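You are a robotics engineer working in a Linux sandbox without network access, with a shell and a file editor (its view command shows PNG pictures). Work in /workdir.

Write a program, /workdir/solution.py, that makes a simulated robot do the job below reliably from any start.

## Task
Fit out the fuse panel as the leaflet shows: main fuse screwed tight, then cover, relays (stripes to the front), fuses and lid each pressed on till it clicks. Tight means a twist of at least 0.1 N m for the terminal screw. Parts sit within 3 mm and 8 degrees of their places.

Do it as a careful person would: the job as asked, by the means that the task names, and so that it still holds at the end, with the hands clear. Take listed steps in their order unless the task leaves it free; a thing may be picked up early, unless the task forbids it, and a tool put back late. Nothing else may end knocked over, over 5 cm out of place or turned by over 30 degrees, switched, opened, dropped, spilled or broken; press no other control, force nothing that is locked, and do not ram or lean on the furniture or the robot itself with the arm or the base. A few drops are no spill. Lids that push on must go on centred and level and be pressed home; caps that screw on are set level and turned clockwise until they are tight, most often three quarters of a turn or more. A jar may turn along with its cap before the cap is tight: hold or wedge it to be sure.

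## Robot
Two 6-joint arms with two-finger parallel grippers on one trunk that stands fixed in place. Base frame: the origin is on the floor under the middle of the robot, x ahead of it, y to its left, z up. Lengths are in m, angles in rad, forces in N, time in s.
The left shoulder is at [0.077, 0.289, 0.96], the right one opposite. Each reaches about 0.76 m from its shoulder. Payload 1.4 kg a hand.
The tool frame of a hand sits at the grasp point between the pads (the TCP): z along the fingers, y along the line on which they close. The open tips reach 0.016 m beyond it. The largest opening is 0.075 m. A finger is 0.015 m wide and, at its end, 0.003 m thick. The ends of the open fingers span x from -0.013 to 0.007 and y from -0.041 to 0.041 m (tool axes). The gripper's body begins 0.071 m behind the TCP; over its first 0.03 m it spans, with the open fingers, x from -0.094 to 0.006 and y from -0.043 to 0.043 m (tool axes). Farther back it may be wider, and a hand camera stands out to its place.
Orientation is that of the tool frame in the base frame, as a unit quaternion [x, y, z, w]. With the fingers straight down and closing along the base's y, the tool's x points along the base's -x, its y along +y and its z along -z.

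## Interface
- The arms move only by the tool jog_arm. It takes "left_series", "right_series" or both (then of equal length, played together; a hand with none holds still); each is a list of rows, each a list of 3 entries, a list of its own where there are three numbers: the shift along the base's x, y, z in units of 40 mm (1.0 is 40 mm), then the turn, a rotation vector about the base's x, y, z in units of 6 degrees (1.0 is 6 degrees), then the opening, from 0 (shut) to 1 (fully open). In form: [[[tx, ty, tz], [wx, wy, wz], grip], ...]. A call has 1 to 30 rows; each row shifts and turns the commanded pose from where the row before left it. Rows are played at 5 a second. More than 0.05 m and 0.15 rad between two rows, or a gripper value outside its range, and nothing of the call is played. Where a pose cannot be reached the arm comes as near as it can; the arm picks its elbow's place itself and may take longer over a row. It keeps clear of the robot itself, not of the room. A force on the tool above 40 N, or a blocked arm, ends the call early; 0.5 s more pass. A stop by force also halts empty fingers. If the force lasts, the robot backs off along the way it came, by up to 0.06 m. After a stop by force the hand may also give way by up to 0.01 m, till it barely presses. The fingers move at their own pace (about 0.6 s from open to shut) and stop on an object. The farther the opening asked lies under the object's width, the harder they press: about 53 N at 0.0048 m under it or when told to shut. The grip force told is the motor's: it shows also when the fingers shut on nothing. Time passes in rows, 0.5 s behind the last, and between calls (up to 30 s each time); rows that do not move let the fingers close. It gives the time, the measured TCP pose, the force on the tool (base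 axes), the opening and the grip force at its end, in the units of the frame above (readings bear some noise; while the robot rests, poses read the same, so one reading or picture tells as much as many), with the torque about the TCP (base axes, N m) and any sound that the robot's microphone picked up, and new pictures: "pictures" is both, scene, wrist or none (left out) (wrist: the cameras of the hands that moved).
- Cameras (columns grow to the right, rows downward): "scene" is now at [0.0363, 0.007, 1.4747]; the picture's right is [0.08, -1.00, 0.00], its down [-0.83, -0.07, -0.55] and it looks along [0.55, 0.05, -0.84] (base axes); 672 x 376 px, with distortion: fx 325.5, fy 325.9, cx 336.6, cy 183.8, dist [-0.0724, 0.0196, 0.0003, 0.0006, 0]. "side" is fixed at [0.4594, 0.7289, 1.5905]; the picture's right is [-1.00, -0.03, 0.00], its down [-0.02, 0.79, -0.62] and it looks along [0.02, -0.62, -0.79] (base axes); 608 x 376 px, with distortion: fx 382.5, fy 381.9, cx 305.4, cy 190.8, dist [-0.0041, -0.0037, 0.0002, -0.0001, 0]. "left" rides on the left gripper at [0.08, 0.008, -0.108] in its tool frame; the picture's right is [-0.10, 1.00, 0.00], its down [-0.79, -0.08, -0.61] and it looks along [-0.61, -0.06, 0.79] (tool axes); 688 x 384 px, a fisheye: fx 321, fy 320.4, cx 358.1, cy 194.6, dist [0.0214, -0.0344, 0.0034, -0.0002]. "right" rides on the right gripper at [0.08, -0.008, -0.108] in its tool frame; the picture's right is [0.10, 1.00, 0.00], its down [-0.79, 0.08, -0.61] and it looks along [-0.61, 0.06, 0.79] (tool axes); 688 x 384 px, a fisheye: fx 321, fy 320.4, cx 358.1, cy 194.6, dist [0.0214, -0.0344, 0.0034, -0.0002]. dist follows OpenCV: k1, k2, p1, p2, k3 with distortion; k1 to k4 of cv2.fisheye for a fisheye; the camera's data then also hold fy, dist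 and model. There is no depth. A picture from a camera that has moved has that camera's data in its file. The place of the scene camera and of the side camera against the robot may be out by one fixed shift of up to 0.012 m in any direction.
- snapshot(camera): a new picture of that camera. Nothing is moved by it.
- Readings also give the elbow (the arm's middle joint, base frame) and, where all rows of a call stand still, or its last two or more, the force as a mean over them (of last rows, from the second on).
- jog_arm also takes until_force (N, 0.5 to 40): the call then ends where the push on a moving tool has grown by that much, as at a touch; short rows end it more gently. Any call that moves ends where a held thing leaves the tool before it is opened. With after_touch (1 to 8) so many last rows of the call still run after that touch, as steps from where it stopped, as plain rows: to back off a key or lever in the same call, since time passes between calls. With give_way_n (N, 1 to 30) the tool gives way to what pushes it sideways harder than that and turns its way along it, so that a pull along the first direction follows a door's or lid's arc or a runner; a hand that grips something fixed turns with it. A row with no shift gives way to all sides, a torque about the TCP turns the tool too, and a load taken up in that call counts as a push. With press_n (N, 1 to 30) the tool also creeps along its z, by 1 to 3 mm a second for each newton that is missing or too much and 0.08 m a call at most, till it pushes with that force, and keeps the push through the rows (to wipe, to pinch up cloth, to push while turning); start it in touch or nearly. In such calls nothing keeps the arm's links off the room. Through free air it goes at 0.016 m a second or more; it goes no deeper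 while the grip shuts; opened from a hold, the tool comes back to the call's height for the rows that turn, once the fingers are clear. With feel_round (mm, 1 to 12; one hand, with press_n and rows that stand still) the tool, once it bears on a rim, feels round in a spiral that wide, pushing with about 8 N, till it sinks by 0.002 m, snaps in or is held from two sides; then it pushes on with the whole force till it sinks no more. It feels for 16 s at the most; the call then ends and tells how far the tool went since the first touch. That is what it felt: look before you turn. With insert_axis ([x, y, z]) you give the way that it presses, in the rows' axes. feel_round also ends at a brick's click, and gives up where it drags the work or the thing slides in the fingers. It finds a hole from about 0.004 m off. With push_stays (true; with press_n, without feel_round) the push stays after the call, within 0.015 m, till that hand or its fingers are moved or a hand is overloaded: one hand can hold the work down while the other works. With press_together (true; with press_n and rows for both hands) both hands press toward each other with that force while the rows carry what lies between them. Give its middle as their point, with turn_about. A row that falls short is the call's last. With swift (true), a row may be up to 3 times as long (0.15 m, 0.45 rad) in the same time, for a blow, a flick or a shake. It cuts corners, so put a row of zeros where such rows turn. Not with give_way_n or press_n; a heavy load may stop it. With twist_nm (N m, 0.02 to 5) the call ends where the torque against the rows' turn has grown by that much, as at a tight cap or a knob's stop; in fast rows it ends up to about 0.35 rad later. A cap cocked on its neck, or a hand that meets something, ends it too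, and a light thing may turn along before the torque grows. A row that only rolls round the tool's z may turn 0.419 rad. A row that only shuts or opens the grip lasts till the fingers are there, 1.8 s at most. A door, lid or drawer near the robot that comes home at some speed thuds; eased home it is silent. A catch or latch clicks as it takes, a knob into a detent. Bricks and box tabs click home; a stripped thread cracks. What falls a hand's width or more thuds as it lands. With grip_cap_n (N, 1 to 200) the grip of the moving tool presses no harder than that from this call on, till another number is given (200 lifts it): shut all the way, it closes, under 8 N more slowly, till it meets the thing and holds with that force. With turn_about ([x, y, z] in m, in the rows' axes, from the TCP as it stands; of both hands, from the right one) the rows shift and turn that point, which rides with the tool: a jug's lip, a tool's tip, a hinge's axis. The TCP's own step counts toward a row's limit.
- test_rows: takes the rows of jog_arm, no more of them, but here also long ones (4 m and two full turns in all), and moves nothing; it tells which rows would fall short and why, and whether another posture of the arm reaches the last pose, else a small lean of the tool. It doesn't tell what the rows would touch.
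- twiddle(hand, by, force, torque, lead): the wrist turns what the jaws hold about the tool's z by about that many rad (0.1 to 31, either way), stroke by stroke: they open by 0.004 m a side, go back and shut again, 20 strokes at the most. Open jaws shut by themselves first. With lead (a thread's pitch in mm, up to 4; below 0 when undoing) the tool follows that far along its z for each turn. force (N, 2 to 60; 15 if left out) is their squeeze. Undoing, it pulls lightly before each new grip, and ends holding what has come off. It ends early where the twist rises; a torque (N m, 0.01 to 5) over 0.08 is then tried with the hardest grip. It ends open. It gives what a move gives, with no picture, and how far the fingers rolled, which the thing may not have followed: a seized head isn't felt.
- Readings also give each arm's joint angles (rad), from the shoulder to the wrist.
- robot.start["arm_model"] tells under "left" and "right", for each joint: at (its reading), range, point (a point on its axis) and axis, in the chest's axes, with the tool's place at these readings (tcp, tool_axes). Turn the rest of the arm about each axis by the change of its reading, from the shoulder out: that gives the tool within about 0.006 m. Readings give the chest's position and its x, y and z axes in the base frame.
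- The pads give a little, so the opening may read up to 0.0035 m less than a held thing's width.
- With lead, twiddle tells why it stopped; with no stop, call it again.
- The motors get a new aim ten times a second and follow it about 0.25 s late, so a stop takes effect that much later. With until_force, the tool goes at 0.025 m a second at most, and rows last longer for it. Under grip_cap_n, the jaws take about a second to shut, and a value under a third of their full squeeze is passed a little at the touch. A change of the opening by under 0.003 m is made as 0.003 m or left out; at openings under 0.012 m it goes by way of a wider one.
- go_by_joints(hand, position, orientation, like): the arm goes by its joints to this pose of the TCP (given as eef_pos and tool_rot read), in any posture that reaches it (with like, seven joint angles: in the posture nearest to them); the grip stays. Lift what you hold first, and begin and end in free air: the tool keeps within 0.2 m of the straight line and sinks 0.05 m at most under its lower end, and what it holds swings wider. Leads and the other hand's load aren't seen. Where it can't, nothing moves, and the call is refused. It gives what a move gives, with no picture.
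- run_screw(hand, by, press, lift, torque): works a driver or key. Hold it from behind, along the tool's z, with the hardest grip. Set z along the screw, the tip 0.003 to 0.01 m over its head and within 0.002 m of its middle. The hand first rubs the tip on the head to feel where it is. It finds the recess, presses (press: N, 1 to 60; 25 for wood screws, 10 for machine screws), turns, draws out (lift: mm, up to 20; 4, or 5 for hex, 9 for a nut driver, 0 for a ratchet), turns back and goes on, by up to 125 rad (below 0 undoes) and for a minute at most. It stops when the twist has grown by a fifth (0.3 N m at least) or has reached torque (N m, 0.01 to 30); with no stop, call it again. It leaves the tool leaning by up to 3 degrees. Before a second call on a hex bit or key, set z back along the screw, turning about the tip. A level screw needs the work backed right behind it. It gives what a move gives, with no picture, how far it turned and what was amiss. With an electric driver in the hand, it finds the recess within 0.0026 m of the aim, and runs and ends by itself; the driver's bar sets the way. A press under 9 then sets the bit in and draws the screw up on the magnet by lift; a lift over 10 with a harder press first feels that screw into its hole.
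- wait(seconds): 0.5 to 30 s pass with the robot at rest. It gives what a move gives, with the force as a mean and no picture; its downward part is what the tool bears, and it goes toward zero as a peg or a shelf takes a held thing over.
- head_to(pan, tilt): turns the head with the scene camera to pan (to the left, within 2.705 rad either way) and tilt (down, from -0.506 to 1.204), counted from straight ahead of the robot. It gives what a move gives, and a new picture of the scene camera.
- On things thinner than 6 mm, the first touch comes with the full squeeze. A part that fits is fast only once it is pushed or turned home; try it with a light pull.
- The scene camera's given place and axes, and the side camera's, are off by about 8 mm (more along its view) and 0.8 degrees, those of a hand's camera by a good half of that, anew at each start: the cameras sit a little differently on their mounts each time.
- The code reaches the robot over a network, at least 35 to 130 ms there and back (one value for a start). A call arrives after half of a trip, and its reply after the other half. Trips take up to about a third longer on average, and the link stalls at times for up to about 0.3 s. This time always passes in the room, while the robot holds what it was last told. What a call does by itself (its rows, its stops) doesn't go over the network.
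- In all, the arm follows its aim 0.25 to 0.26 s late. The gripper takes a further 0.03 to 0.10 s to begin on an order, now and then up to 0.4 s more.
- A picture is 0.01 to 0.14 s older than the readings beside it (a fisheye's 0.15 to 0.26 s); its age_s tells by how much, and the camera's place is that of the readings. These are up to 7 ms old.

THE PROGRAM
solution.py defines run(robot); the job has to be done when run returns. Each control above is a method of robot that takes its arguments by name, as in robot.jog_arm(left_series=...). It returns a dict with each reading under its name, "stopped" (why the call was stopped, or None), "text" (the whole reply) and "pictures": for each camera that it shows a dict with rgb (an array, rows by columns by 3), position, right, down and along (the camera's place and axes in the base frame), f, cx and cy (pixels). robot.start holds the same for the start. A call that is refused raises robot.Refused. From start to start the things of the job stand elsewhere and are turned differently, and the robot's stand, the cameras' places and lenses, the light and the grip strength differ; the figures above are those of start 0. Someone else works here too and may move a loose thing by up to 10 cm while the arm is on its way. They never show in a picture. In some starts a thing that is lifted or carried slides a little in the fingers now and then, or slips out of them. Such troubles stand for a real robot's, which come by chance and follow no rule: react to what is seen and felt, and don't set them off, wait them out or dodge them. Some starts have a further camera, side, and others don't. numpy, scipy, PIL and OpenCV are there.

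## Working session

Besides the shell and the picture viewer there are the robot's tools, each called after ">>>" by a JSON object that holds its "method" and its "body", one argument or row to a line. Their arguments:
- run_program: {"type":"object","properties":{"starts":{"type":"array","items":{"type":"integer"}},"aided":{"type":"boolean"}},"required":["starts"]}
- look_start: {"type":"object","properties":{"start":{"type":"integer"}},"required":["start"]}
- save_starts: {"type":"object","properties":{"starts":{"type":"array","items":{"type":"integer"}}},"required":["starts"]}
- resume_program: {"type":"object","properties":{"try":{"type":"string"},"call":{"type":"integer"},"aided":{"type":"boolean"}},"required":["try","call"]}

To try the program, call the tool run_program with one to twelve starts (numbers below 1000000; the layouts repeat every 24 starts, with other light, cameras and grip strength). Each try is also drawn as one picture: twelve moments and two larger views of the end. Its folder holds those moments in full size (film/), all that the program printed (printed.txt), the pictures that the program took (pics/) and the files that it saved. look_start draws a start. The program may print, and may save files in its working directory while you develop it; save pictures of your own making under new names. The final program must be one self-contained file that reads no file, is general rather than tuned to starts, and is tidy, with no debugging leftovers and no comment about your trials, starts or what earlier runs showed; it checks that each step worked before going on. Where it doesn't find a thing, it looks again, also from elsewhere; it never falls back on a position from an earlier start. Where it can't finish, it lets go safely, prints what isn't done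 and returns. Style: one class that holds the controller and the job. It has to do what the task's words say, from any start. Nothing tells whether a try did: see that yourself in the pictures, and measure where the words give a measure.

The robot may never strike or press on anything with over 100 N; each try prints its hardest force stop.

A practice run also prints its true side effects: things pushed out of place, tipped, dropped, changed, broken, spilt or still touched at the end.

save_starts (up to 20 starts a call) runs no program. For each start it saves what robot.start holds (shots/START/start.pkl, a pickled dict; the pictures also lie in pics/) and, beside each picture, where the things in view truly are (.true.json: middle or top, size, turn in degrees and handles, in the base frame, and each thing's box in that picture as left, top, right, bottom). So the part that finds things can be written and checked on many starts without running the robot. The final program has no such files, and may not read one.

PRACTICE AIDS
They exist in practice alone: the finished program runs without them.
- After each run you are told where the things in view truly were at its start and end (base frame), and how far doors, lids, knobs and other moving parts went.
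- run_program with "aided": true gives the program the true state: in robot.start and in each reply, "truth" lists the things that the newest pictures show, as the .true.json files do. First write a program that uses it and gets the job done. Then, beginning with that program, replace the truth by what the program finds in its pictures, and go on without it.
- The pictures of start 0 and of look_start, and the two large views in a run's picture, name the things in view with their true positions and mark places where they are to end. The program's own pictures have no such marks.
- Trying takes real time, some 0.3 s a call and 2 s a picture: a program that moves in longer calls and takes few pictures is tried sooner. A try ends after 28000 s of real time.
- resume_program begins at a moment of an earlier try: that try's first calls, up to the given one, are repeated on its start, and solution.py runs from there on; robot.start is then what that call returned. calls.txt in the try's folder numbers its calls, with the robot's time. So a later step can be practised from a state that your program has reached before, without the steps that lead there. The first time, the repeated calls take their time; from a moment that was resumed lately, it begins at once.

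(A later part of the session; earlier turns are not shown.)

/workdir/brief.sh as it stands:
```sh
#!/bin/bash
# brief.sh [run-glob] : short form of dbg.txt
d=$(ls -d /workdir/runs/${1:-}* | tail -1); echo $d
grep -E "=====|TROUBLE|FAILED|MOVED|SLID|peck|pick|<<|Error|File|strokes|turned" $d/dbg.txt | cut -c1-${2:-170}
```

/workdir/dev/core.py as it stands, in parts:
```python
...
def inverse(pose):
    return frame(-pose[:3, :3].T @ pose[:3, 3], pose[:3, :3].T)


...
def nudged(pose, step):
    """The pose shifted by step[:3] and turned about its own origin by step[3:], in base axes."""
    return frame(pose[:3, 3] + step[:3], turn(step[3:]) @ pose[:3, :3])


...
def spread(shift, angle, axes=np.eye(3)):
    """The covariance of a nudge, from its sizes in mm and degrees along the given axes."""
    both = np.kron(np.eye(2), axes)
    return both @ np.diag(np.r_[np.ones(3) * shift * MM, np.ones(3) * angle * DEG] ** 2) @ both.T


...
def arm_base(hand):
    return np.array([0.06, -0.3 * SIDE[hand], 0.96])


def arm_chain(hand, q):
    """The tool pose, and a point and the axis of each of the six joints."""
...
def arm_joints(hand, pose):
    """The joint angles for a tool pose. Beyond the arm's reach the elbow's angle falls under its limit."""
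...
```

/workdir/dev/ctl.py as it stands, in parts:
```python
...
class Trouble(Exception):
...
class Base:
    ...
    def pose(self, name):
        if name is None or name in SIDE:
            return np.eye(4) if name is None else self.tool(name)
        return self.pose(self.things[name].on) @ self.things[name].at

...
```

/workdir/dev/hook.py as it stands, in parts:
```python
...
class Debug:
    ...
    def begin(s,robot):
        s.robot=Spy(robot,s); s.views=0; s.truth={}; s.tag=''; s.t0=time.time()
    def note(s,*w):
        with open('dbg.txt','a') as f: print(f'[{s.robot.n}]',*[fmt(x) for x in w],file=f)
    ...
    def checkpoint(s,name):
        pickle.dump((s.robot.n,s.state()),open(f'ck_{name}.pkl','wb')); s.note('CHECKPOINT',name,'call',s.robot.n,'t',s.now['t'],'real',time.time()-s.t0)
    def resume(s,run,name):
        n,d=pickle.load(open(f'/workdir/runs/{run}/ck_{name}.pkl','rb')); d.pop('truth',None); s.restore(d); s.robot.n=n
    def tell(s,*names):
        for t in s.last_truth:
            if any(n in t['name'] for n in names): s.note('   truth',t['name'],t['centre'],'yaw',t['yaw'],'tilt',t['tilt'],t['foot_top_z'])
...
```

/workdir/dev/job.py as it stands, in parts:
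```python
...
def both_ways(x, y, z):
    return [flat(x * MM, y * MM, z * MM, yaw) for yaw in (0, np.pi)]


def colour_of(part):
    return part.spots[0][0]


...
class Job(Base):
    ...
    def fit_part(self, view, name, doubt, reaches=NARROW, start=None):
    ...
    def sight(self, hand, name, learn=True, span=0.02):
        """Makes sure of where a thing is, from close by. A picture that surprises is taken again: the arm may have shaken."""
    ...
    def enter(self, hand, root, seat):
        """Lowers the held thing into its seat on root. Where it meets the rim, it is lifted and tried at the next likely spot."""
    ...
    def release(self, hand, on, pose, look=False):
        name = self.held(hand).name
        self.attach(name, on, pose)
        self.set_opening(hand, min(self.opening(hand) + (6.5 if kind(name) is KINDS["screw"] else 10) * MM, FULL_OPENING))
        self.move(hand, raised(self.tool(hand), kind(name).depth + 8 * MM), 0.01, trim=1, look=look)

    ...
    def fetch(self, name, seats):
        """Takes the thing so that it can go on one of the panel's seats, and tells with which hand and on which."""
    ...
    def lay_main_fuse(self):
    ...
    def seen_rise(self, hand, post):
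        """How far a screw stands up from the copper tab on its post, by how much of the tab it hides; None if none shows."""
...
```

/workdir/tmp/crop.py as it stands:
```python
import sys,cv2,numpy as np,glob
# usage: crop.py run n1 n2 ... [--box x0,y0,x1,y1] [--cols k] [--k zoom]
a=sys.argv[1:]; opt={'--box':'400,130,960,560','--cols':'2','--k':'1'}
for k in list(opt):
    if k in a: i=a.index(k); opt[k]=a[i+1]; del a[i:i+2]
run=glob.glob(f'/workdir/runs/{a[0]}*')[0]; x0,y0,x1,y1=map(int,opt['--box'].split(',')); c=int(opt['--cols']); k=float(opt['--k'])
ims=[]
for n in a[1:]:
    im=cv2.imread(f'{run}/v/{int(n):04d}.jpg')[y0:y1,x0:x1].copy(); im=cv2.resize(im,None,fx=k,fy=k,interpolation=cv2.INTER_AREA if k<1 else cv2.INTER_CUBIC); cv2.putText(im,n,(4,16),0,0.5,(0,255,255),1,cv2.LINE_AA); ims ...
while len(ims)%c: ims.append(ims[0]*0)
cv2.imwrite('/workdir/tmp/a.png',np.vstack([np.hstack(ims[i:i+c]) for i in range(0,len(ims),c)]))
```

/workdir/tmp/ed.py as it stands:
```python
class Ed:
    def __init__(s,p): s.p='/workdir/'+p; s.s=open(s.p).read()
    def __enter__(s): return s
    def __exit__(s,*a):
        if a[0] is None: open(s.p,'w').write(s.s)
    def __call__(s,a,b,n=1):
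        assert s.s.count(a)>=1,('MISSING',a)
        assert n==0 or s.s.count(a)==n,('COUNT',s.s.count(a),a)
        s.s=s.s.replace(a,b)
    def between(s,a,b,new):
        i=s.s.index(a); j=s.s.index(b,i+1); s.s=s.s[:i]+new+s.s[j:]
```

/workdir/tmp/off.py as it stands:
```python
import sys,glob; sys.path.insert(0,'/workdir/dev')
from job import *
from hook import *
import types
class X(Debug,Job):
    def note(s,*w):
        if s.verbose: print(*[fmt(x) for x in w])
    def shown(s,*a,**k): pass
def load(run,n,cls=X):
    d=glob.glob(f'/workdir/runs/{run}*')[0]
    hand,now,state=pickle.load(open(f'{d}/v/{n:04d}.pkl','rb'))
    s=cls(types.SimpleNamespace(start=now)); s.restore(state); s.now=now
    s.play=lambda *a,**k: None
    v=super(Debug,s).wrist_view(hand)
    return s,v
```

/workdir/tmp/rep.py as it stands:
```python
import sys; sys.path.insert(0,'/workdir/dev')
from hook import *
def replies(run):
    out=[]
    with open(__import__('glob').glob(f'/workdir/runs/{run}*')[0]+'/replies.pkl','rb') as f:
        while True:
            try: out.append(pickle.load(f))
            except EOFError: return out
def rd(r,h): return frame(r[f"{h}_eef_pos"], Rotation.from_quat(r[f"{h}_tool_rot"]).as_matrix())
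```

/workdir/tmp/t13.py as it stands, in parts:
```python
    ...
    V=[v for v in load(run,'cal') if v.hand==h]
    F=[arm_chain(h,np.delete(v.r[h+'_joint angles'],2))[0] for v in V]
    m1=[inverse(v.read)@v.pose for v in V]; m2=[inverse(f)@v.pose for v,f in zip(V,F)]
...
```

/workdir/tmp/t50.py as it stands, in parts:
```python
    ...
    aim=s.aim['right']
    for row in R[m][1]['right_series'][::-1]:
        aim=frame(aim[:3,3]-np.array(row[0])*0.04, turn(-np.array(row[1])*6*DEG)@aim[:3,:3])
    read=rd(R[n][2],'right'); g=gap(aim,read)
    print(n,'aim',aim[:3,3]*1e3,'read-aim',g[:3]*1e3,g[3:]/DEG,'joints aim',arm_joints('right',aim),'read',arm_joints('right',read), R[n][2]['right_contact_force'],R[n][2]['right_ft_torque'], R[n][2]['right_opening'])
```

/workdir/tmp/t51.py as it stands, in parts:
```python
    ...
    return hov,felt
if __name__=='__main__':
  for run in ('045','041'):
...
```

```bash
cd /workdir && cp -r dev tmp/dev_bak_0920 && cat > tmp/e1.py <<'E'
import sys; sys.path.insert(0,'/workdir/tmp')
from ed import Ed
with Ed('dev/job.py') as e:
    e("""class Job(Base):
    strokes = 45

""","""class Job(Base):
""")
    e("""        change = gap(np.eye(4), inverse(prior) @ fit.pose)
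        self.note("fit", name, fit.match, fit.count, change[:3] / MM, change[3:] / DEG)
""","""        self.note("fit", name, fit.match, fit.count, gap(np.eye(4), inverse(prior) @ fit.pose) / ([MM] * 3 + [DEG] * 3))
""")
    e("""            stroke = len(rises)
            if stroke == self.strokes:
                break
""","")
    e('self.note("hover", stroke,','self.note("hover", len(rises) - 1,')
    e("for k in (0, 1, 0):","for k in (0, 1):")
    e("""        return next(name for name, thing in self.things.items()
                    if name.startswith(word + " ") and name[-1].isdigit() and colour_of(thing.model) == colour and not thing.fast)
""","""        parts = [thing for name, thing in self.things.items()
                 if name.startswith(word + " ") and name[-1].isdigit() and colour_of(thing.model) == colour and not thing.fast]
        return min(parts, key=lambda thing: thing.on == word + " rack").name
""")
    e.between("    def lay_main_fuse(self):","    def start_screw",'''    def lay_main_fuse(self):
        hand, seat = self.fetch("main fuse", both_ways(0, -113, 14.3))
        self.release(hand, "panel", self.enter(hand, "panel", seat), look=True)
        fit = self.fit_part(self.sight(hand, "panel"), "main fuse", spread(np.array([2, 2, 1.5]), np.array([3, 3, 3])))
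        off = gap(self.pose("main fuse"), fit.pose)
        self.note("LAID", off[:3] / MM, off[3:] / DEG, fit.match)
        self.things["main fuse"].found = fit.match < 0.55 or (np.abs(off[:3]).max() < 3 * MM and np.abs(off[3:]).max() < 8 * DEG)
        if not self.things["main fuse"].found:
            raise Trouble("the main fuse does not lie on its posts")

''')
    e("""        self.sight(hand, "panel")
        self.seen_rise(hand, post)
""","""        self.sight(hand, "panel")
        rise = self.seen_rise(hand, post)
        if rise is not None and rise < 2 * MM:
            raise Trouble(f"the {name} does not stand in its post")
""")
    e("""            except (Trouble, self.robot.Refused) as trouble:
                print(f"{label}: {trouble}")
                self.note("TROUBLE", label, trouble)
""","""            except Exception as trouble:
                print(f"{label}: {trouble}")
                self.note("TROUBLE", label, trouble, "" if isinstance(trouble, Trouble) else __import__("traceback").format_exc())
""")
    e("contextlib.suppress(Trouble, self.robot.Refused)","contextlib.suppress(Exception)",0)
open('/workdir/dev/main_dev.py','w').write('''import sys; sys.path.insert(0,'/workdir/dev')
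from job import *
from hook import *
RESUME=None; ORDER=None
MAXREC=8
class Abort(BaseException): pass
class X(Debug,Job):
    def recover(s,afresh):
        s.count=getattr(s,'count',0)+1
        if s.count>MAXREC: raise Abort('too many troubles')
        super().recover(afresh)
    def steps(s):
        all=list(enumerate(super().steps()))
        return [((k,label),f) for k,(label,f) in ([all[k] for k in ORDER] if ORDER else all[s.first:])]
    def attempt(s,label,f):
        s.step=label[0]; s.note('=====',*label,s.now['t'],'cpu',time.process_time())
        if s.step: s.checkpoint(f's{s.step}')
        ok=super().attempt(label[1],f)
        if not ok: s.note('FAILED',label); s.tell(''); raise Abort('failed')
        return ok
def run(robot):
    s=X(robot); s.begin(robot); s.first=0
    if RESUME: s.resume(*RESUME); s.first=s.step; s.count=0
    try: s.run()
    except (Exception,Abort): s.note(traceback.format_exc())
    s.checkpoint('end')
''')
E
python3 tmp/e1.py && cp dev/main_dev.py solution.py && cd tmp && python3 -c "
import sys; sys.path.insert(0,'/workdir'); import solution" && sed -n 262,286p /workdir/dev/job.py
```

```text
        cost = np.linalg.norm(spots - self.pose(name)[:3, 3], axis=1) + 2 * np.abs(np.hypot(*away.T) - 0.5) - 3 * np.minimum(room, 0.04)
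        yaws = [(side + swing) * DEG for side in range(0, 360, 360 // min(kind(name).sides, 4)) for swing in (-25, 0, 25)]
        return [[flat(*spots[k, :2], TABLE - kind(name).foot, np.arctan2(*away[k, ::-1]) + yaw) for yaw in yaws]
                for k in np.argsort(cost) if room[k] > 0.012][:60:3]

    def plan_stopover(self, name, seats):
        """A plan that sets the thing down, nearer or turned, so that it can go on from there to a seat."""
        pose, boxes, plans = self.pose(name), self.obstacles([name]), []
        rough = {"cover": (range(-50, 51, 10), (0, 11 * MM, 22 * MM)), "main fuse": ((0, 45, -45, 56, -56, 67, -67), (0,))}
        grasps = self.grasps(name, pose, range(21, 64, 3), *rough[name]) if name in rough else self.grasps(name, pose)
        grasps = list(itertools.islice((option for option in grasps if self.roomy(option, pose @ option.grasp, boxes)), 8))
        holder, places = self.stopovers(name)
        for poses in places:
            for stopover in poses:
                first = self.plan(name, pose, [stopover], grasps)
                second = first and self.plan(name, stopover, seats)
                if second:
                    plans.append((first.cost + second.cost, SimpleNamespace(**vars(first), holder=holder)))
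            if len(plans) > 8:
                break
        return min(plans, key=lambda plan: plan[0])[1] if plans else None

    # ------------------------------------------------------------ taking, setting down and pressing
    def pick(self, name, plan):
        hand, size = plan.hand, kind(name)
```

>>> {"method": "run_program", "body": {
  "starts": [25]
}}

```text
start 25: the program ran to its end; ended at 67 s after 25 calls; force stops 1, the hardest at 40 N; side effects: none; picture: runs/048_start25/film.png
truly, at the start (base frame, m): main fuse middle [0.762, -0.164, 0.763], turned -107.0 degrees; green fuse middle [0.527, 0.325, 0.771], turned -108.0 degrees; yellow fuse middle [0.493, 0.375, 0.771], turned -108.0 degrees; red fuse middle [0.459, 0.272, 0.771], turned -108.0 degrees; orange fuse middle [0.516, 0.291, 0.771], turned -108.0 degrees; blue fuse middle [0.482, 0.341, 0.771], turned -108.0 degrees; orange fuse middle [0.539, 0.359, 0.771], turned -108.0 degrees; yellow fuse middle [0.504, 0.257, 0.771], turned -108.0 degrees; green fuse middle [0.47, 0.306, 0.771], turned -108.0 degrees; blue relay middle [0.536, -0.233, 0.773], turned -144.0 degrees; white relay middle [0.459, -0.215, 0.773], turned -54.0 degrees; white relay middle [0.501, -0.184, 0.773], turned -54.0 degrees; brown relay middle [0.494, -0.264, 0.773], turned 36.0 degrees; terminal cover middle [0.678, -0.324, 0.755], turned -112.0 degrees; fuse panel lid middle [0.698, 0.3, 0.772], turned -77.0 degrees; fuse holder middle [0.499, 0.316, 0.753], turned -108.0 degrees
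truly, at the end (base frame, m): main fuse middle [0.763, -0.161, 0.763], turned -98.0 degrees; green fuse middle [0.527, 0.325, 0.771], turned -108.0 degrees; yellow fuse middle [0.493, 0.375, 0.771], turned -108.0 degrees; red fuse middle [0.459, 0.272, 0.771], turned -108.0 degrees; orange fuse middle [0.516, 0.291, 0.771], turned -108.0 degrees; blue fuse middle [0.482, 0.341, 0.771], turned -108.0 degrees; orange fuse middle [0.539, 0.359, 0.771], turned -108.0 degrees; yellow fuse middle [0.504, 0.257, 0.771], turned -108.0 degrees; green fuse middle [0.47, 0.306, 0.771], turned -108.0 degrees; blue relay middle [0.536, -0.233, 0.773], turned -144.0 degrees; white relay middle [0.459, -0.215, 0.773], turned -54.0 degrees; white relay middle [0.501, -0.184, 0.773], turned -54.0 degrees; brown relay middle [0.494, -0.264, 0.773], turned 36.0 degrees; terminal cover middle [0.678, -0.324, 0.755], turned -112.0 degrees; fuse panel lid middle [0.698, 0.3, 0.772], turned -77.0 degrees; stubby screwdriver middle [0.534, -0.381, 0.794], turned -86.0 degrees
laying the main fuse: the fingers did not get round the main fuse
laying the main fuse: no grasp takes the main fuse to its place
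laying the main fuse: no grasp takes the main fuse to its place
laying the main fuse: no grasp takes the main fuse to its place
laying the main fuse: no grasp takes the main fuse to its place
```

```bash
cd /workdir && ./brief.sh | grep -v turned | head -120
```

```text
/workdir/runs/048_start25
[0] ===== 0 finding the parts 0.00 cpu 0.46
[6] ===== 1 laying the main fuse 10.50 cpu 2.81
[11] pick main fuse right tilt 57.00 heading 25.42 margin 0.10
[16] TROUBLE laying the main fuse the fingers did not get round the main fuse 
[17]    << jog_arm 36.90 stopped in row 2 (right hand): the force on the tool passed its limit at 40 N (the readings are from after the stop); the commanded pose is now t
[18]    << jog_arm 43.20  stops so far: 1, the hardest at 40 N
[19]    << head_to 44.30  stops so far: 1, the hardest at 40 N
[19] pick main fuse right tilt 60.00 heading 26.43 margin 0.21
[20]    << jog_arm 53.70  stops so far: 1, the hardest at 40 N
[20] MOVED main fuse [-1.87  4.24  0.09] 8.43
[20] TROUBLE laying the main fuse no grasp takes the main fuse to its place 
[21]    << jog_arm 56.40  stops so far: 1, the hardest at 40 N
[22]    << jog_arm 61.20  stops so far: 1, the hardest at 40 N
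[23]    << head_to 62.30  stops so far: 1, the hardest at 40 N
[23] TROUBLE laying the main fuse no grasp takes the main fuse to its place 
[24]    << head_to 64.80  stops so far: 1, the hardest at 40 N
[24] TROUBLE laying the main fuse no grasp takes the main fuse to its place 
[25]    << head_to 67.10  stops so far: 1, the hardest at 40 N
[25] TROUBLE laying the main fuse no grasp takes the main fuse to its place 
[25] FAILED (1, 'laying the main fuse')
  File "solution.py", line 24, in run
  File "/workdir/dev/job.py", line 702, in run
  File "solution.py", line 19, in attempt
    if not ok: s.note('FAILED',label); s.tell(''); raise Abort('failed')
```

```bash
cd /workdir && cat runs/048*/dbg.txt | cut -c1-220 | head -80; ls runs/048*/v
```

```text
[0] ===== 0 finding the parts 0.00 cpu 0.46
[0] travel room 61.55 lift 0
[2] survey panel [0.62 0.02] -2.00 0.65
[2] survey leaflet [0.85 0.02] 0.00 0.97
[2] survey stand [ 0.53 -0.38] -84.00 0.87
[2] survey fuse rack [0.50 0.33] -18.00 0.62
[2] survey relay rack [ 0.49 -0.22] 36.00 0.75
[2] survey tray [ 0.77 -0.16] -24.00 0.61
[2] survey cover [ 0.68 -0.32] -24.00 0.74
[2] survey lid [0.70 0.31] 12.00 0.85
[3] mount right 0.94 [-0.53  0.76 -4.71  1.16 -6.44 -0.39]
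[4] mount right 0.91 [-0.52  0.76 -4.74  1.19 -6.87 -0.37]
[5] mount left 0.92 [ 3.40  0.88 -7.15  4.18 -0.60  0.68]
[6] mount left 0.95 [ 3.40  0.90 -7.20  4.87 -0.77  1.31]
[6] ===== 1 laying the main fuse 10.50 cpu 2.81
[6] CHECKPOINT s1 call 6 t 10.50 real 27.94
[6] travel room 112.14 lift 0
[7] locate panel 0.89 294 [ 0.34 -0.06  3.02] [ 0.68 -1.62  3.05]
[7]    shift 4.63
[7] travel room 72.59 lift 0
[8] locate panel 0.89 287 [-0.60  0.79  0.84] [-0.24 -0.03  0.17]
[8]    shift 1.61
[8] travel room 41.12 lift 0
[9] locate panel 0.82 329 [0.33 2.79 1.84] [ 0.32 -0.34 -0.06]
[9]    shift 2.81
[9] travel room 41.71 lift 0
[10] locate panel 0.78 338 [-1.69 -1.68  2.18] [ 0.13 -0.06  0.02]
[10]    shift 3.30
[10] travel room 34.66 lift 0
[11] locate tray 0.84 249 [-4.37  1.52 -2.11] [-0.01  0.14  5.17]
[11]    shift 10.55
[11] fit main fuse 0.83 140 [ 0.78  0.11 -0.11  0.07 -0.61 -0.94]
[11] fit main fuse 0.83 140 [ 0.77  0.12 -0.11  0.07 -0.60 -0.94]
[11] fit main fuse 0.86 142 [ 0.83  0.06 -0.09  0.06 -0.53 -0.71]
[11] fit main fuse 0.84 141 [ 0.78  0.10 -0.11  0.07 -0.61 -0.95]
[11] pick main fuse right tilt 57.00 heading 25.42 margin 0.10
[11] travel room 21.98 lift 0
[12] locate tray 0.30 67 [ 3.14  1.92 -2.00] [0.19 0.10 0.82]
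[12]    shift 4.18
[13] locate tray 0.63 143 [ 0.11 -1.69  0.50] [-0.02  0.12  0.19]
[13]    shift 1.80
[13] fit main fuse 0.69 114 [0.04 0.33 0.02 0.00 0.51 0.26]
[13] fit main fuse 0.70 116 [0.05 0.35 0.02 0.01 0.52 0.26]
[13] fit main fuse 0.65 106 [ 0.88  0.72 -0.09 -0.01  1.08  2.47]
[13] fit main fuse 0.48 82 [ 0.80  1.53 -0.26 -0.09  0.48 -8.22]
[14] locate tray 0.65 179 [6.35 0.65 4.56] [-0.09 -0.25 -0.16]
[14]    shift 7.65
[15] locate tray 0.67 171 [ 0.88 -0.16 -1.03] [-0.15  0.16 -0.19]
[15]    shift 1.43
[15] fit main fuse 0.60 100 [-0.00  0.08 -0.18 -0.00  0.19  0.73]
[15] fit main fuse 0.39 66 [ 6.18 -3.36  0.35  0.01 -1.10 -3.36]
[15] fit main fuse 0.35 57 [ 3.76 -2.77  0.12 -0.06  0.04  8.35]
[15] fit main fuse 0.37 62 [ 2.34 -1.38 -0.10 -0.06  0.97 -2.80]
[16] TROUBLE laying the main fuse the fingers did not get round the main fuse 
[17]    << jog_arm 36.90 stopped in row 2 (right hand): the force on the tool passed its limit at 40 N (the readings are from after the stop); the commanded pose is now the measured one stops so far: 1, the hardest at 40
[17] travel room 21.34 lift 0.0500
[18]    << jog_arm 43.20  stops so far: 1, the hardest at 40 N
[19]    << head_to 44.30  stops so far: 1, the hardest at 40 N
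[19] survey stand [ 0.53 -0.38] -84.00 0.85
[19] survey fuse rack [0.50 0.33] -18.00 0.62
[19] survey relay rack [ 0.49 -0.22] 36.00 0.76
[19] survey tray [ 0.77 -0.16] -24.85 0.60
[19] survey cover [ 0.68 -0.32] -24.00 0.74
[19] survey lid [0.70 0.31] 12.00 0.86
[19] pick main fuse right tilt 60.00 heading 26.43 margin 0.21
[19] travel room 28.20 lift 0.0300
[20]    << jog_arm 53.70  stops so far: 1, the hardest at 40 N
[20] locate tray 0.60 114 [-2.61  0.44 -0.02] [-0.08 -0.06 -0.08]
[20]    shift 2.75
[20] fit main fuse 0.55 90 [-1.22  0.16  0.45 -0.08  0.13  3.38]
[20] fit main fuse 0.50 83 [-0.56  2.55  0.24 -0.35  0.21  1.81]
[20] fit main fuse 0.71 117 [-0.57  3.63  0.08 -0.08  0.11  8.51]
[20] fit main fuse 0.37 62 [-1.84  4.35  0.39 -0.06  1.10 -5.13]
[20] MOVED main fuse [-1.87  4.24  0.09] 8.43
[20] TROUBLE laying the main fuse no grasp takes the main fuse to its place 
[21]    << jog_arm 56.40  stops so far: 1, the hardest at 40 N
[21] travel room 30.53 lift 0
[22]    << jog_arm 61.20  stops so far: 1, the hardest at 40 N
[23]    << head_to 62.30  stops so far: 1, the hardest at 40 N
[23] survey stand [ 0.53 -0.38] -84.00 0.88
0003.pkl
0004.pkl
0005.pkl
0006.pkl
0007.jpg
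0007.pkl
0008.jpg
0008.pkl
0009.jpg
0009.pkl
0010.jpg
0010.pkl
0011.jpg
0011.pkl
0012.jpg
0012.pkl
0013.jpg
0013.pkl
0014.jpg
0014.pkl
0015.jpg
0015.pkl
0020.jpg
0020.pkl
```

View /workdir/runs/048_start25/film.png

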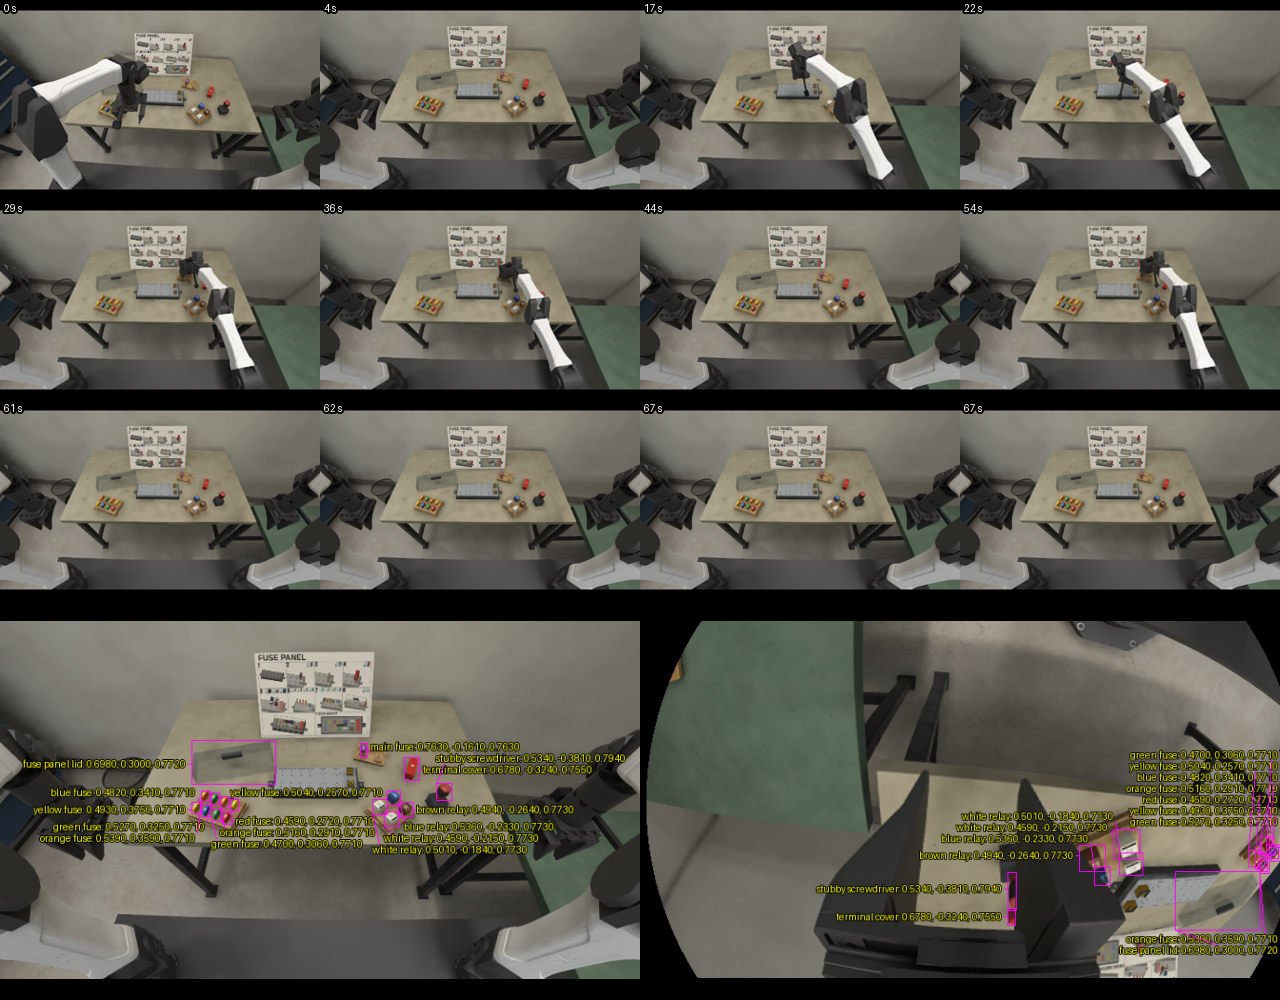

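```bash
cd /workdir && python3 tmp/crop.py 048 12 13 14 15 --box 350,130,1010,600 && cd tmp && cat > t48.py <<'E'
from rep import *
from off import load
s,v=load('048',15)
for n,k,kw,r in replies('048'):
    if 11<=n<=18:
        T=rd(r,'right'); print(n,k,len(kw.get('right_series',[])),r['t'],T[:3,3]*1e3,'F',np.array(r['right_contact_force']),'M',np.array(r['right_ft_torque']),r['right_opening'],arm_joints('right',T))
        if n in (14,16,17): print(np.array([np.r_[np.array(a)*40,np.array(b)*6,c] for a,b,c in kw['right_series']]))
E
python3 t48.py
```

```text
11 jog_arm 7 26.4 [ 638.90 -191.90  873.10] F [1.30 0.00 0.60] M [ 0.00 -0.03 -0.04] 0.04 [ 0.18  0.99  0.85  0.71  1.54 -0.06]
12 jog_arm 6 29.5 [ 756.80 -165.00  818.30] F [3.00 0.50 0.00] M [-0.02  0.05 -0.03] 0.044 [ 0.14  1.38  0.57  0.17  1.28 -0.21]
13 jog_arm 2 31.1 [ 756.90 -165.10  818.30] F [-0.50  0.50 -1.00] M [ 0.00  0.02 -0.01] 0.044 [ 0.14  1.38  0.57  0.17  1.28 -0.21]
14 jog_arm 2 32.7 [ 760.90 -165.70  807.50] F [-4.10 -0.20  1.40] M [-0.05  0.03 -0.04] 0.044 [ 0.13  1.43  0.50  0.17  1.28 -0.22]
[[  2.12  -1.13 -16.22   0.08   0.24   0.45   0.58]
 [  0.00   0.00   0.00   0.00   0.00   0.00   0.58]]
15 jog_arm 2 34.3 [ 761.20 -165.70  808.30] F [-4.70 -0.50  0.30] M [ 0.01 -0.05 -0.01] 0.044 [ 0.13  1.43  0.50  0.17  1.27 -0.22]
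16 jog_arm 4 36.0 [ 760.50 -164.30  785.70] F [-29.30  -3.30   5.50] M [-0.02  0.02  0.01] 0.044 [ 0.13  1.51  0.43  0.18  1.26 -0.23]
[[ 0.58 -0.20 -7.58 -0.16  0.63  0.62  0.58]
 [ 0.05  0.01 -3.16  0.00 -0.00  0.00  0.58]
 [ 0.06  0.01 -3.16  0.00 -0.00  0.00  0.58]
 [ 0.07  0.01 -3.16  0.00 -0.00  0.00  0.58]]
17 jog_arm 5 36.9 [ 756.70 -163.10  776.10] F [ 4.30  1.10 -1.70] M [0.00 0.04 0.01] 0.044 [ 0.13  1.51  0.45  0.17  1.25 -0.23]
[[-0.09 -0.02  6.98 -0.00  0.00 -0.00  0.58]
 [-0.09 -0.02  6.98 -0.00  0.00 -0.00  0.58]
 [-0.09 -0.02  6.98 -0.00  0.00 -0.00  0.58]
 [-0.09 -0.02  6.98 -0.00  0.00 -0.00  0.58]
 [-0.09 -0.02  6.98 -0.00  0.00 -0.00  0.58]]
18 jog_arm 22 43.2 [ 264.10 -489.20  971.70] F [-1.20  1.40 -1.20] M [ 0.01 -0.04 -0.02] 0.044 [-0.65  0.10  1.74  1.25  1.57 -0.70]
```

View /workdir/tmp/a.png

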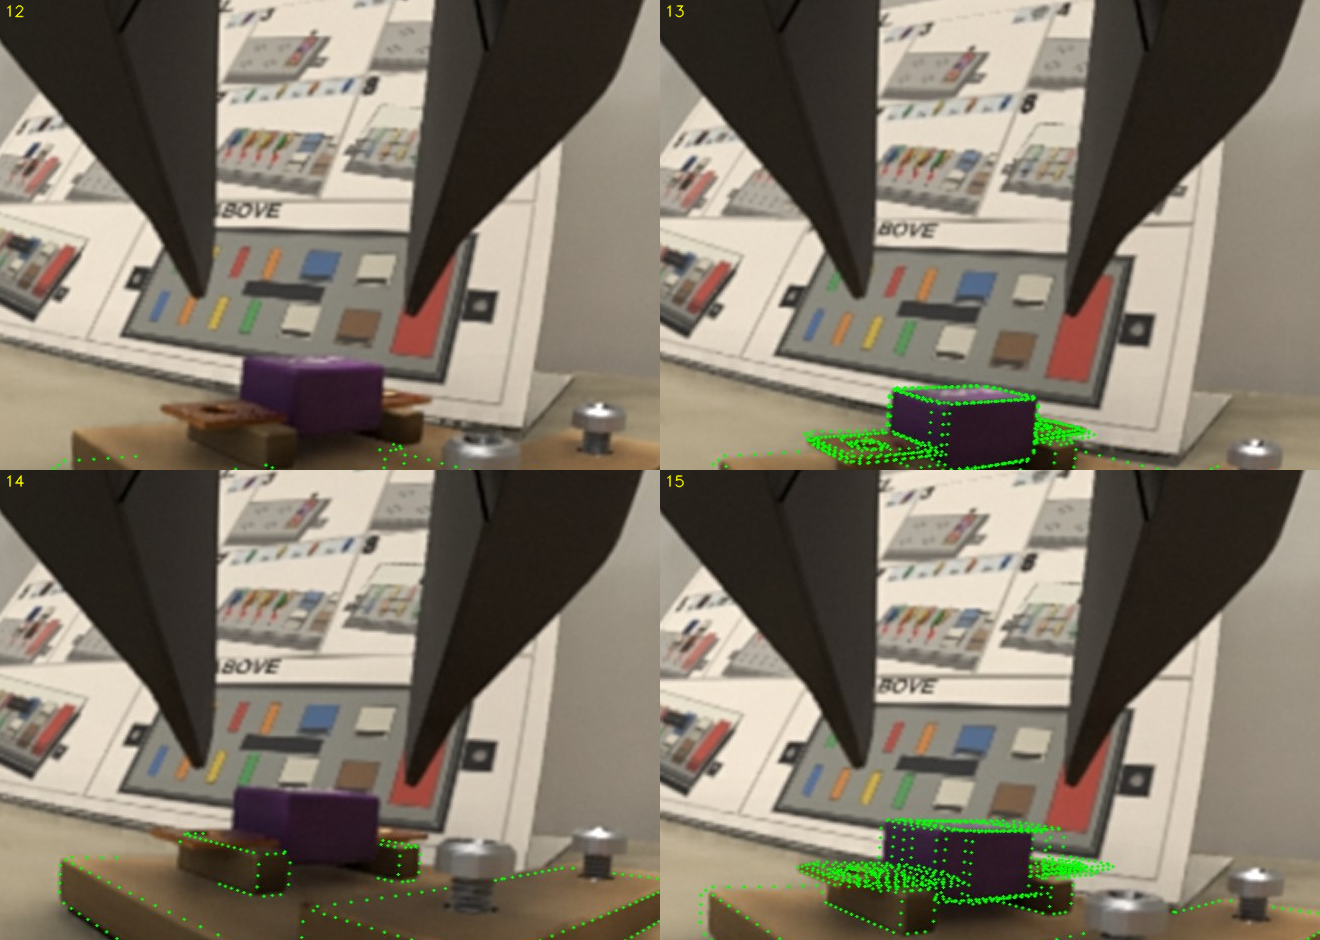

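```bash
cd /workdir/tmp && cat > cmd.py <<'E'
from rep import *
import sys,pickle,glob
def commanded(run):
    R=replies(run); cmd={}
    st=None
    for n,k,kw,r in R:
        for h in SIDE:
            rows=kw.get(h+'_series')
            if h not in cmd: cmd[h]=None
            if rows and cmd[h] is not None:
                for a,b,c in rows: cmd[h]=nudged(cmd[h],np.r_[np.array(a)*0.04,np.array(b)*6*DEG])
            if cmd[h] is None or (rows and r.get('stopped')): cmd[h]=rd(r,h)
        yield n,k,kw,r,dict(cmd)
if __name__=='__main__':
    run=sys.argv[1]; h=sys.argv[2]; a,b=int(sys.argv[3]),int(sys.argv[4])
    for n,k,kw,r,c in commanded(run):
        if a<=n<=b:
            T=rd(r,h); print(n,len(kw.get(h+'_series',[])),r['t'],'read',T[:3,3]*1e3,'read-cmd',gap(c[h],T)/([MM]*3+[DEG]*3),'F',np.array(r[h+'_contact_force']),'q',arm_joints(h,T)[1:4],'qc',arm_joints(h,c[h])[1:4],np.array(r[h+'_joint angles'])[[1,3]])
E
python3 cmd.py 048 right 6 20; python3 - <<'E'
import sys; sys.path.insert(0,'/workdir/tmp')
from rep import *
for n,k,kw,r in replies('048'):
    if n in (16,17): print(r['text'])
E
```

```text
6 0 10.5 read [ 245.00 -475.80 1012.10] read-cmd [ 0.10 -0.10  0.00  0.00  0.00  0.00] F [-0.70  0.10 -0.20] q [0.06 1.63 1.44] qc [0.06 1.63 1.44] [0.06 1.64]
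7 24 16.5 read [586.10   0.20 914.10] read-cmd [-1.32  0.09 -1.63 -0.12  0.22  0.19] F [1.40 2.10 0.30] q [0.97 0.77 0.73] qc [0.97 0.76 0.73] [0.97 0.78]
8 7 18.7 read [608.00 -23.50 870.30] read-cmd [ 0.65  0.09  0.84 -0.13 -0.06 -0.25] F [-2.40 -1.30 -0.40] q [1.08 0.73 0.70] qc [1.07 0.74 0.70] [1.07 0.73]
9 12 21.8 read [605.40 -42.40 848.00] read-cmd [1.05 0.55 1.14 0.25 0.00 0.07] F [-3.40 -2.60  0.50] q [1.16 0.65 0.82] qc [1.15 0.67 0.81] [1.15 0.66]
10 8 24.1 read [614.40  -0.90 837.90] read-cmd [-0.48  0.39 -2.20 -0.30  0.21 -0.06] F [ 1.70  1.10 -0.90] q [0.99 1.12 0.20] qc [0.98 1.13 0.19] [0.99 1.12]
11 7 26.4 read [ 638.90 -191.90  873.10] read-cmd [ 0.73  0.18 -2.19  0.13 -0.17 -0.13] F [1.30 0.00 0.60] q [0.99 0.85 0.71] qc [0.99 0.85 0.72] [0.99 0.86]
12 6 29.5 read [ 756.80 -165.00  818.30] read-cmd [-1.34 -0.11 -4.13  0.17  0.49 -0.03] F [3.00 0.50 0.00] q [1.38 0.57 0.17] qc [1.37 0.56 0.17] [1.38 0.57]
13 2 31.1 read [ 756.90 -165.10  818.30] read-cmd [-1.24 -0.21 -4.13  0.17  0.49 -0.03] F [-0.50  0.50 -1.00] q [1.38 0.57 0.17] qc [1.37 0.56 0.17] [1.38 0.57]
14 2 32.7 read [ 760.90 -165.70  807.50] read-cmd [ 0.64  0.32  1.29  0.18 -0.21 -0.19] F [-4.10 -0.20  1.40] q [1.43 0.50 0.17] qc [1.44 0.50 0.18] [1.43 0.50]
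15 2 34.3 read [ 761.20 -165.70  808.30] read-cmd [ 0.94  0.32  2.09  0.22 -0.36 -0.17] F [-4.70 -0.50  0.30] q [1.43 0.50 0.17] qc [1.44 0.50 0.18] [1.43 0.50]
16 4 36.0 read [ 760.50 -164.30  785.70] read-cmd [-0.52  1.88 -3.45  0.38 -0.45  0.37] F [-29.30  -3.30   5.50] q [1.51 0.43 0.18] qc [1.53 0.37 0.23] [1.51 0.43]
17 5 36.9 read [ 756.70 -163.10  776.10] read-cmd [0.00 0.00 0.00 0.00 0.00 0.00] F [ 4.30  1.10 -1.70] q [1.51 0.45 0.17] qc [1.51 0.45 0.17] [1.52 0.44]
18 22 43.2 read [ 264.10 -489.20  971.70] read-cmd [ 2.40 -0.17  6.12 -0.24 -0.48  0.06] F [-1.20  1.40 -1.20] q [0.10 1.74 1.25] qc [0.11 1.77 1.23] [0.10 1.75]
19 0 44.3 read [ 264.20 -489.20  971.70] read-cmd [ 2.50 -0.17  6.12 -0.24 -0.59  0.06] F [-0.70  0.00  0.00] q [0.10 1.75 1.25] qc [0.11 1.77 1.23] [0.10 1.75]
20 22 53.7 read [ 759.80 -166.50  823.60] read-cmd [ 2.44  0.20  7.43 -0.27 -0.95 -0.23] F [ 0.00 -0.20  0.20] q [1.34 0.67 0.06] qc [1.35 0.67 0.07] [1.34 0.67]
t: 36.0
left_eef_pos: [0.2502, 0.4709, 0.9716]
left_tool_rot: [0.0, 1.0, 0.004, 0.001]
left_contact_force: [0.5, -0.8, 0.5]
left_ft_torque: [0.0, 0.01, -0.02]
left_opening: 0.04
left_finger_force: 0.0
left_joint angles: [-0.628, 0.063, 0.0, 1.792, 1.279, 1.576, -0.628]
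left_elbow: [0.0898, 0.3222, 1.223]
right_eef_pos: [0.7605, -0.1643, 0.7857]
right_tool_rot: [-0.229, 0.833, 0.114, 0.49]
right_contact_force: [-29.3, -3.3, 5.5]
right_ft_torque: [-0.02, 0.02, 0.01]
right_opening: 0.044
right_finger_force: 0.4
right_joint angles: [0.133, 1.508, 0.0, 0.431, 0.178, 1.255, -0.225]
right_elbow: [0.3412, -0.263, 0.9769]
right joints allow a turn about the tool's z of: [0.175, -1.745]
chest position: [-0.0001, 0.0001, 0.9599]
chest axes: [[1.0, 0.0, 0.0001], [0.0, 1.0, 0.0], [-0.0001, 0.0, 1.0]]
head pan, tilt: [-0.002, 0.951]
t: 36.9
left_eef_pos: [0.2499, 0.4711, 0.9716]
left_tool_rot: [0.0, 1.0, 0.004, 0.0]
left_contact_force: [0.8, -0.3, 0.0]
left_ft_torque: [0.0, -0.01, -0.02]
left_opening: 0.04
left_finger_force: 0.0
left_joint angles: [-0.628, 0.063, 0.0, 1.792, 1.281, 1.578, -0.628]
left_elbow: [0.0898, 0.3222, 1.223]
right_eef_pos: [0.7567, -0.1631, 0.7761]
right_tool_rot: [-0.23, 0.837, 0.117, 0.483]
right_contact_force: [4.3, 1.1, -1.7]
right_ft_torque: [0.0, 0.04, 0.01]
right_opening: 0.044
right_finger_force: 0.1
right_joint angles: [0.134, 1.517, 0.0, 0.44, 0.178, 1.251, -0.227]
right_elbow: [0.3412, -0.2621, 0.9741]
right joints allow a turn about the tool's z of: [0.175, -1.745]
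chest position: [0.0, 0.0001, 0.9599]
chest axes: [[1.0, 0.0, 0.0], [0.0, 1.0, 0.0], [0.0, 0.0, 1.0]]
head pan, tilt: [-0.002, 0.951]
stops so far: 1, the hardest at 40 N
stopped in row 2 (right hand): the force on the tool passed its limit at 40 N (the readings are from after the stop); the commanded pose is now the measured one
```

```bash
cd /workdir/tmp && cat dry.py; python3 - <<'E'
import pickle
s=pickle.load(open('/workdir/shots/1/start.pkl','rb'))
print(s['arm_model']['right'])
E
```

```text
from off import *
import sys,time
L=pickle.load(open('layouts.pkl','rb'))
def mean_pose(T,word,z,dyaw=90,off=(0,0)):
    t=[t for t in T if word(t['name'])]
    return t
def setup(n):
    st=pickle.load(open(f'../shots/{n}/start.pkl','rb')); s=X(SimpleNamespace(start=st)); s.verbose=False
    s.errors={h:np.zeros(18) for h in SIDE}; s.learnt=set(SIDE)
    T=L[n]['truth']; at=L[n]['at']
    def one(name): return next((t for t in T if t['name']==name),None)
    fs=np.mean([t['centre'][:2] for t in T if t['name'].endswith(' fuse') and t['name']!='main fuse'],0)-at['fuse rack'][:2,3]
    rs=np.mean([t['centre'][:2] for t in T if t['name'].endswith('relay')],0)-at['relay rack'][:2,3]
    ms=np.array(one('main fuse')['centre'][:2])-at['tray'][:2,3]
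    for k,a in at.items():
        o={'fuse rack':fs,'relay rack':rs,'lid':fs,'screwdriver':rs}.get(k,(fs+rs+ms)/3)
        s.things['stand' if k=='screwdriver' else k].at=flat(*o)@a
    miss=[]
    for name,key in (('cover','terminal cover'),('lid','fuse panel lid'),('stand','stubby screwdriver'),('tray','main fuse')):
        t=one(key)
        if t: s.things[name].at=flat(*t['centre'][:2],TABLE,wrap((t['yaw']+90+(16.7 if name=='stand' else 0))*DEG,np.pi))
    if n==18: s.things['panel'].at=flat(0.51,0.02,PLATE); s.things['leaflet'].at=flat(0.73,0,TABLE); s.things['stand'].at=flat(0.45,-0.38,TABLE)
    if n==21: s.things['panel'].at=flat(0.465,-0.02,PLATE); s.things['leaflet'].at=flat(0.70,0,TABLE)
    if n in (15,21,23): s.things['lid'].at=flat(s.things['panel'].at[0,3]+0.09,s.things['panel'].at[1,3]+0.34,TABLE)
    if n in (14,15): s.things['leaflet'].at=flat(0.235)@s.things['panel'].at@flat(z=-0.03)
    for t in s.things.values(): t.found=True
    return s,miss
def topview(s,hands=(),k=0.55):
    im=np.full((int(700*k),int(1200*k),3),235,np.uint8)
    def px(P): P=np.atleast_2d(P); return np.round(np.c_[(0.6-P[:,1])*1000*k,(0.95-P[:,0])*1000*k]).astype(np.int32)
    for h in SIDE:
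        for r in (0.5,0.6,0.7): cv2.circle(im,tuple(px(arm_base(h))[0].tolist()),int(r*1000*k),(200,200,200),1)
    for pose,c in s.obstacles():
        cv2.polylines(im,[cv2.convexHull(px(carry(pose,np.array(np.meshgrid(*c.T)).reshape(3,-1).T)))],True,(0,0,0),1)
    for T,o,col in hands:
        for p in px(carry(T,hand_points(o)[0])): cv2.circle(im,tuple(p.tolist()),1,col,-1)
    return im
if __name__=='__main__':
  for n in map(int,sys.argv[1:]) if len(sys.argv)>1 else range(24):
    s,miss=setup(n); out=[]; t0=time.time()
    def fetch(name,seats):
        seats=[s.pose('panel')@x for x in seats]; p=s.plan(name,s.pose(name),seats); tag=''
        if not p:
            q=s.plan_stopover(name,seats)
            if q: s.attach(name,q.holder,q.seat); p=s.plan(name,s.pose(name),seats); tag=f'*[{q.tilt/DEG:.0f},{q.skew/DEG:.0f},m{q.margin:.2f},{q.seat[0,3]:.2f},{q.seat[1,3]:.2f}]'
        out.append(f'{name[0]}{tag}{p.hand[0].upper()}{p.tilt/DEG:.0f}' if p else f'!!{name}({len(list(s.grasps(name,s.pose(name))))})')
        s.attach(name,'panel',p.seat if p else seats[0]); s.things[name].fast=True
    s.click_in=fetch
    fetch("main fuse", [flat(0, -113 * MM, 14.3 * MM, yaw) for yaw in (0, np.pi)])
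    for k,post in enumerate(POSTS): fetch(f'screw {k}',[raised(post, THREAD) @ flat(yaw=yaw * DEG) for yaw in range(0, 360, 15)])
    s.things['stand'].found=True
    s.pick=lambda name,p: setattr(s.things['driver'],'lost',True) or out.append(f'D{p.hand[0].upper()}{p.tilt/DEG:.0f}:'+'/'.join(f'{np.ptp(s.stroke_room(p.hand,inverse(p.grasp),post))/DEG:.0f}' for post in POSTS))
    try: s.fetch_driver()
    except Trouble as e:
        if not s.things['driver'].lost: out.append('!!driver')
    for k,(label,f) in enumerate(s.steps()):
        if k>=8: f()
    print(n,' '.join(out),miss,f'{time.time()-t0:.0f}s',flush=True)
{'at': [-0.6531, 0.06685, 0.0, 1.78093, 1.29154, 1.57813, -0.65171], 'range': [[-2.58309, 3.01942], [-1.53589, 2.05949], [0.0, 0.0], [0.03491, 3.05433], [-1.53589, 1.53589], [0.03491, 3.10669], [-2.05949, 2.05949]], 'point': [[0.06, -0.3, -0.0409], [0.0759, -0.3121, 0.0], [0.0759, -0.3121, 0.0], [0.0899, -0.3229, 0.2634], [0.2901, -0.476, 0.2541], [0.3216, -0.5001, 0.1802], [0.2901, -0.4764, 0.1448]], 'axis': [[0.0, 0.0, 1.0], [0.6076, 0.7942, 0.0], [0.0, 0.0, 0.0], [0.6076, 0.7942, 0.0], [0.6076, 0.7942, 0.0], [-0.7942, 0.6076, -0.0022], [-0.0028, -0.0072, -1.0]], 'slides': [False, False, False, False, False, False, False], 'tcp': [0.2458, -0.4773, 0.0139], 'tool_axes': [[-1.0, 0.0013, 0.0028], [0.0013, 1.0, -0.0072], [-0.0028, -0.0072, -1.0]]}
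```

```bash
cd /workdir/tmp && cat > fric.py <<'E'
from rep import *
import glob
rows=[]
for run in ['036','037','038','039','040','041','042','043','044','046','047','048']:
    try: R=replies(run)
    except Exception as e: continue
    for n,k,kw,r in R:
        for h in SIDE:
            if h+'_series' in kw:
                T=rd(r,h); q=arm_joints(h,T); pose,P,A=arm_chain(h,q); F=np.array(r[h+'_contact_force']); M=np.array(r[h+'_ft_torque'])
                tau=(A*(np.cross(pose[:3,3]-P,F)+M)).sum(1)
                away=(T[:3,3]-arm_base(h))*(1,1,0); away/=np.linalg.norm(away)
                rows.append((int(run),n,q[2],F@away,F[2],*tau))
rows=np.array(rows)
for lo,hi in ((0.4,0.5),(0.5,0.56),(0.56,0.62),(0.62,0.7),(0.7,0.8),(0.8,1),(1,1.4),(1.4,3)):
    m=(rows[:,2]>=lo)&(rows[:,2]<hi)&(np.abs(rows[:,4])<6)
    if m.sum(): print(lo,hi,m.sum(),'Frad pct',np.percentile(np.abs(rows[m,3]),[50,90,100]),'tau max',np.abs(rows[m,5:]).max(0))
print(rows[rows[:,2]<0.56])
E
python3 fric.py
```

```text
0.4 0.5 2 Frad pct [16.91 26.90 29.39] tau max [1.67 1.35 3.30 3.72 1.28 0.49]
0.5 0.56 3 Frad pct [4.06 4.58 4.71] tau max [0.37 0.46 0.71 0.64 0.18 0.07]
0.56 0.62 9 Frad pct [3.08 4.43 4.56] tau max [0.53 0.77 1.08 1.03 0.16 0.13]
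0.62 0.7 38 Frad pct [3.18 4.94 6.22] tau max [1.47 1.91 1.59 1.34 0.49 0.22]
0.7 0.8 70 Frad pct [3.89 5.64 6.26] tau max [1.04 1.90 2.03 1.45 0.51 0.28]
0.8 1 390 Frad pct [2.19 4.31 5.99] tau max [1.83 3.54 2.81 1.31 0.78 0.30]
1 1.4 651 Frad pct [1.55 3.39 5.63] tau max [1.45 3.36 2.38 1.25 0.67 0.29]
1.4 3 454 Frad pct [0.68 2.04 5.35] tau max [0.92 3.51 3.05 1.43 0.52 0.20]
[[ 38.00 141.00   0.53  -2.34  -0.10   0.27   0.15   0.44   0.56  -0.12  -0.03]
 [ 46.00  73.00   0.34  -4.24  10.60   1.04  -6.24  -3.25  -0.43   0.46  -0.09]
 [ 48.00  14.00   0.50  -4.06   1.40   0.37  -0.31   0.20   0.43  -0.17   0.07]
 [ 48.00  15.00   0.50  -4.71   0.30   0.27   0.46   0.71   0.64  -0.18   0.07]
 [ 48.00  16.00   0.43 -29.39   5.50   1.67   1.35   3.30   3.72  -1.28   0.49]
 [ 48.00  17.00   0.45   4.43  -1.70   0.19   0.40  -0.12  -0.37   0.10  -0.04]]
```

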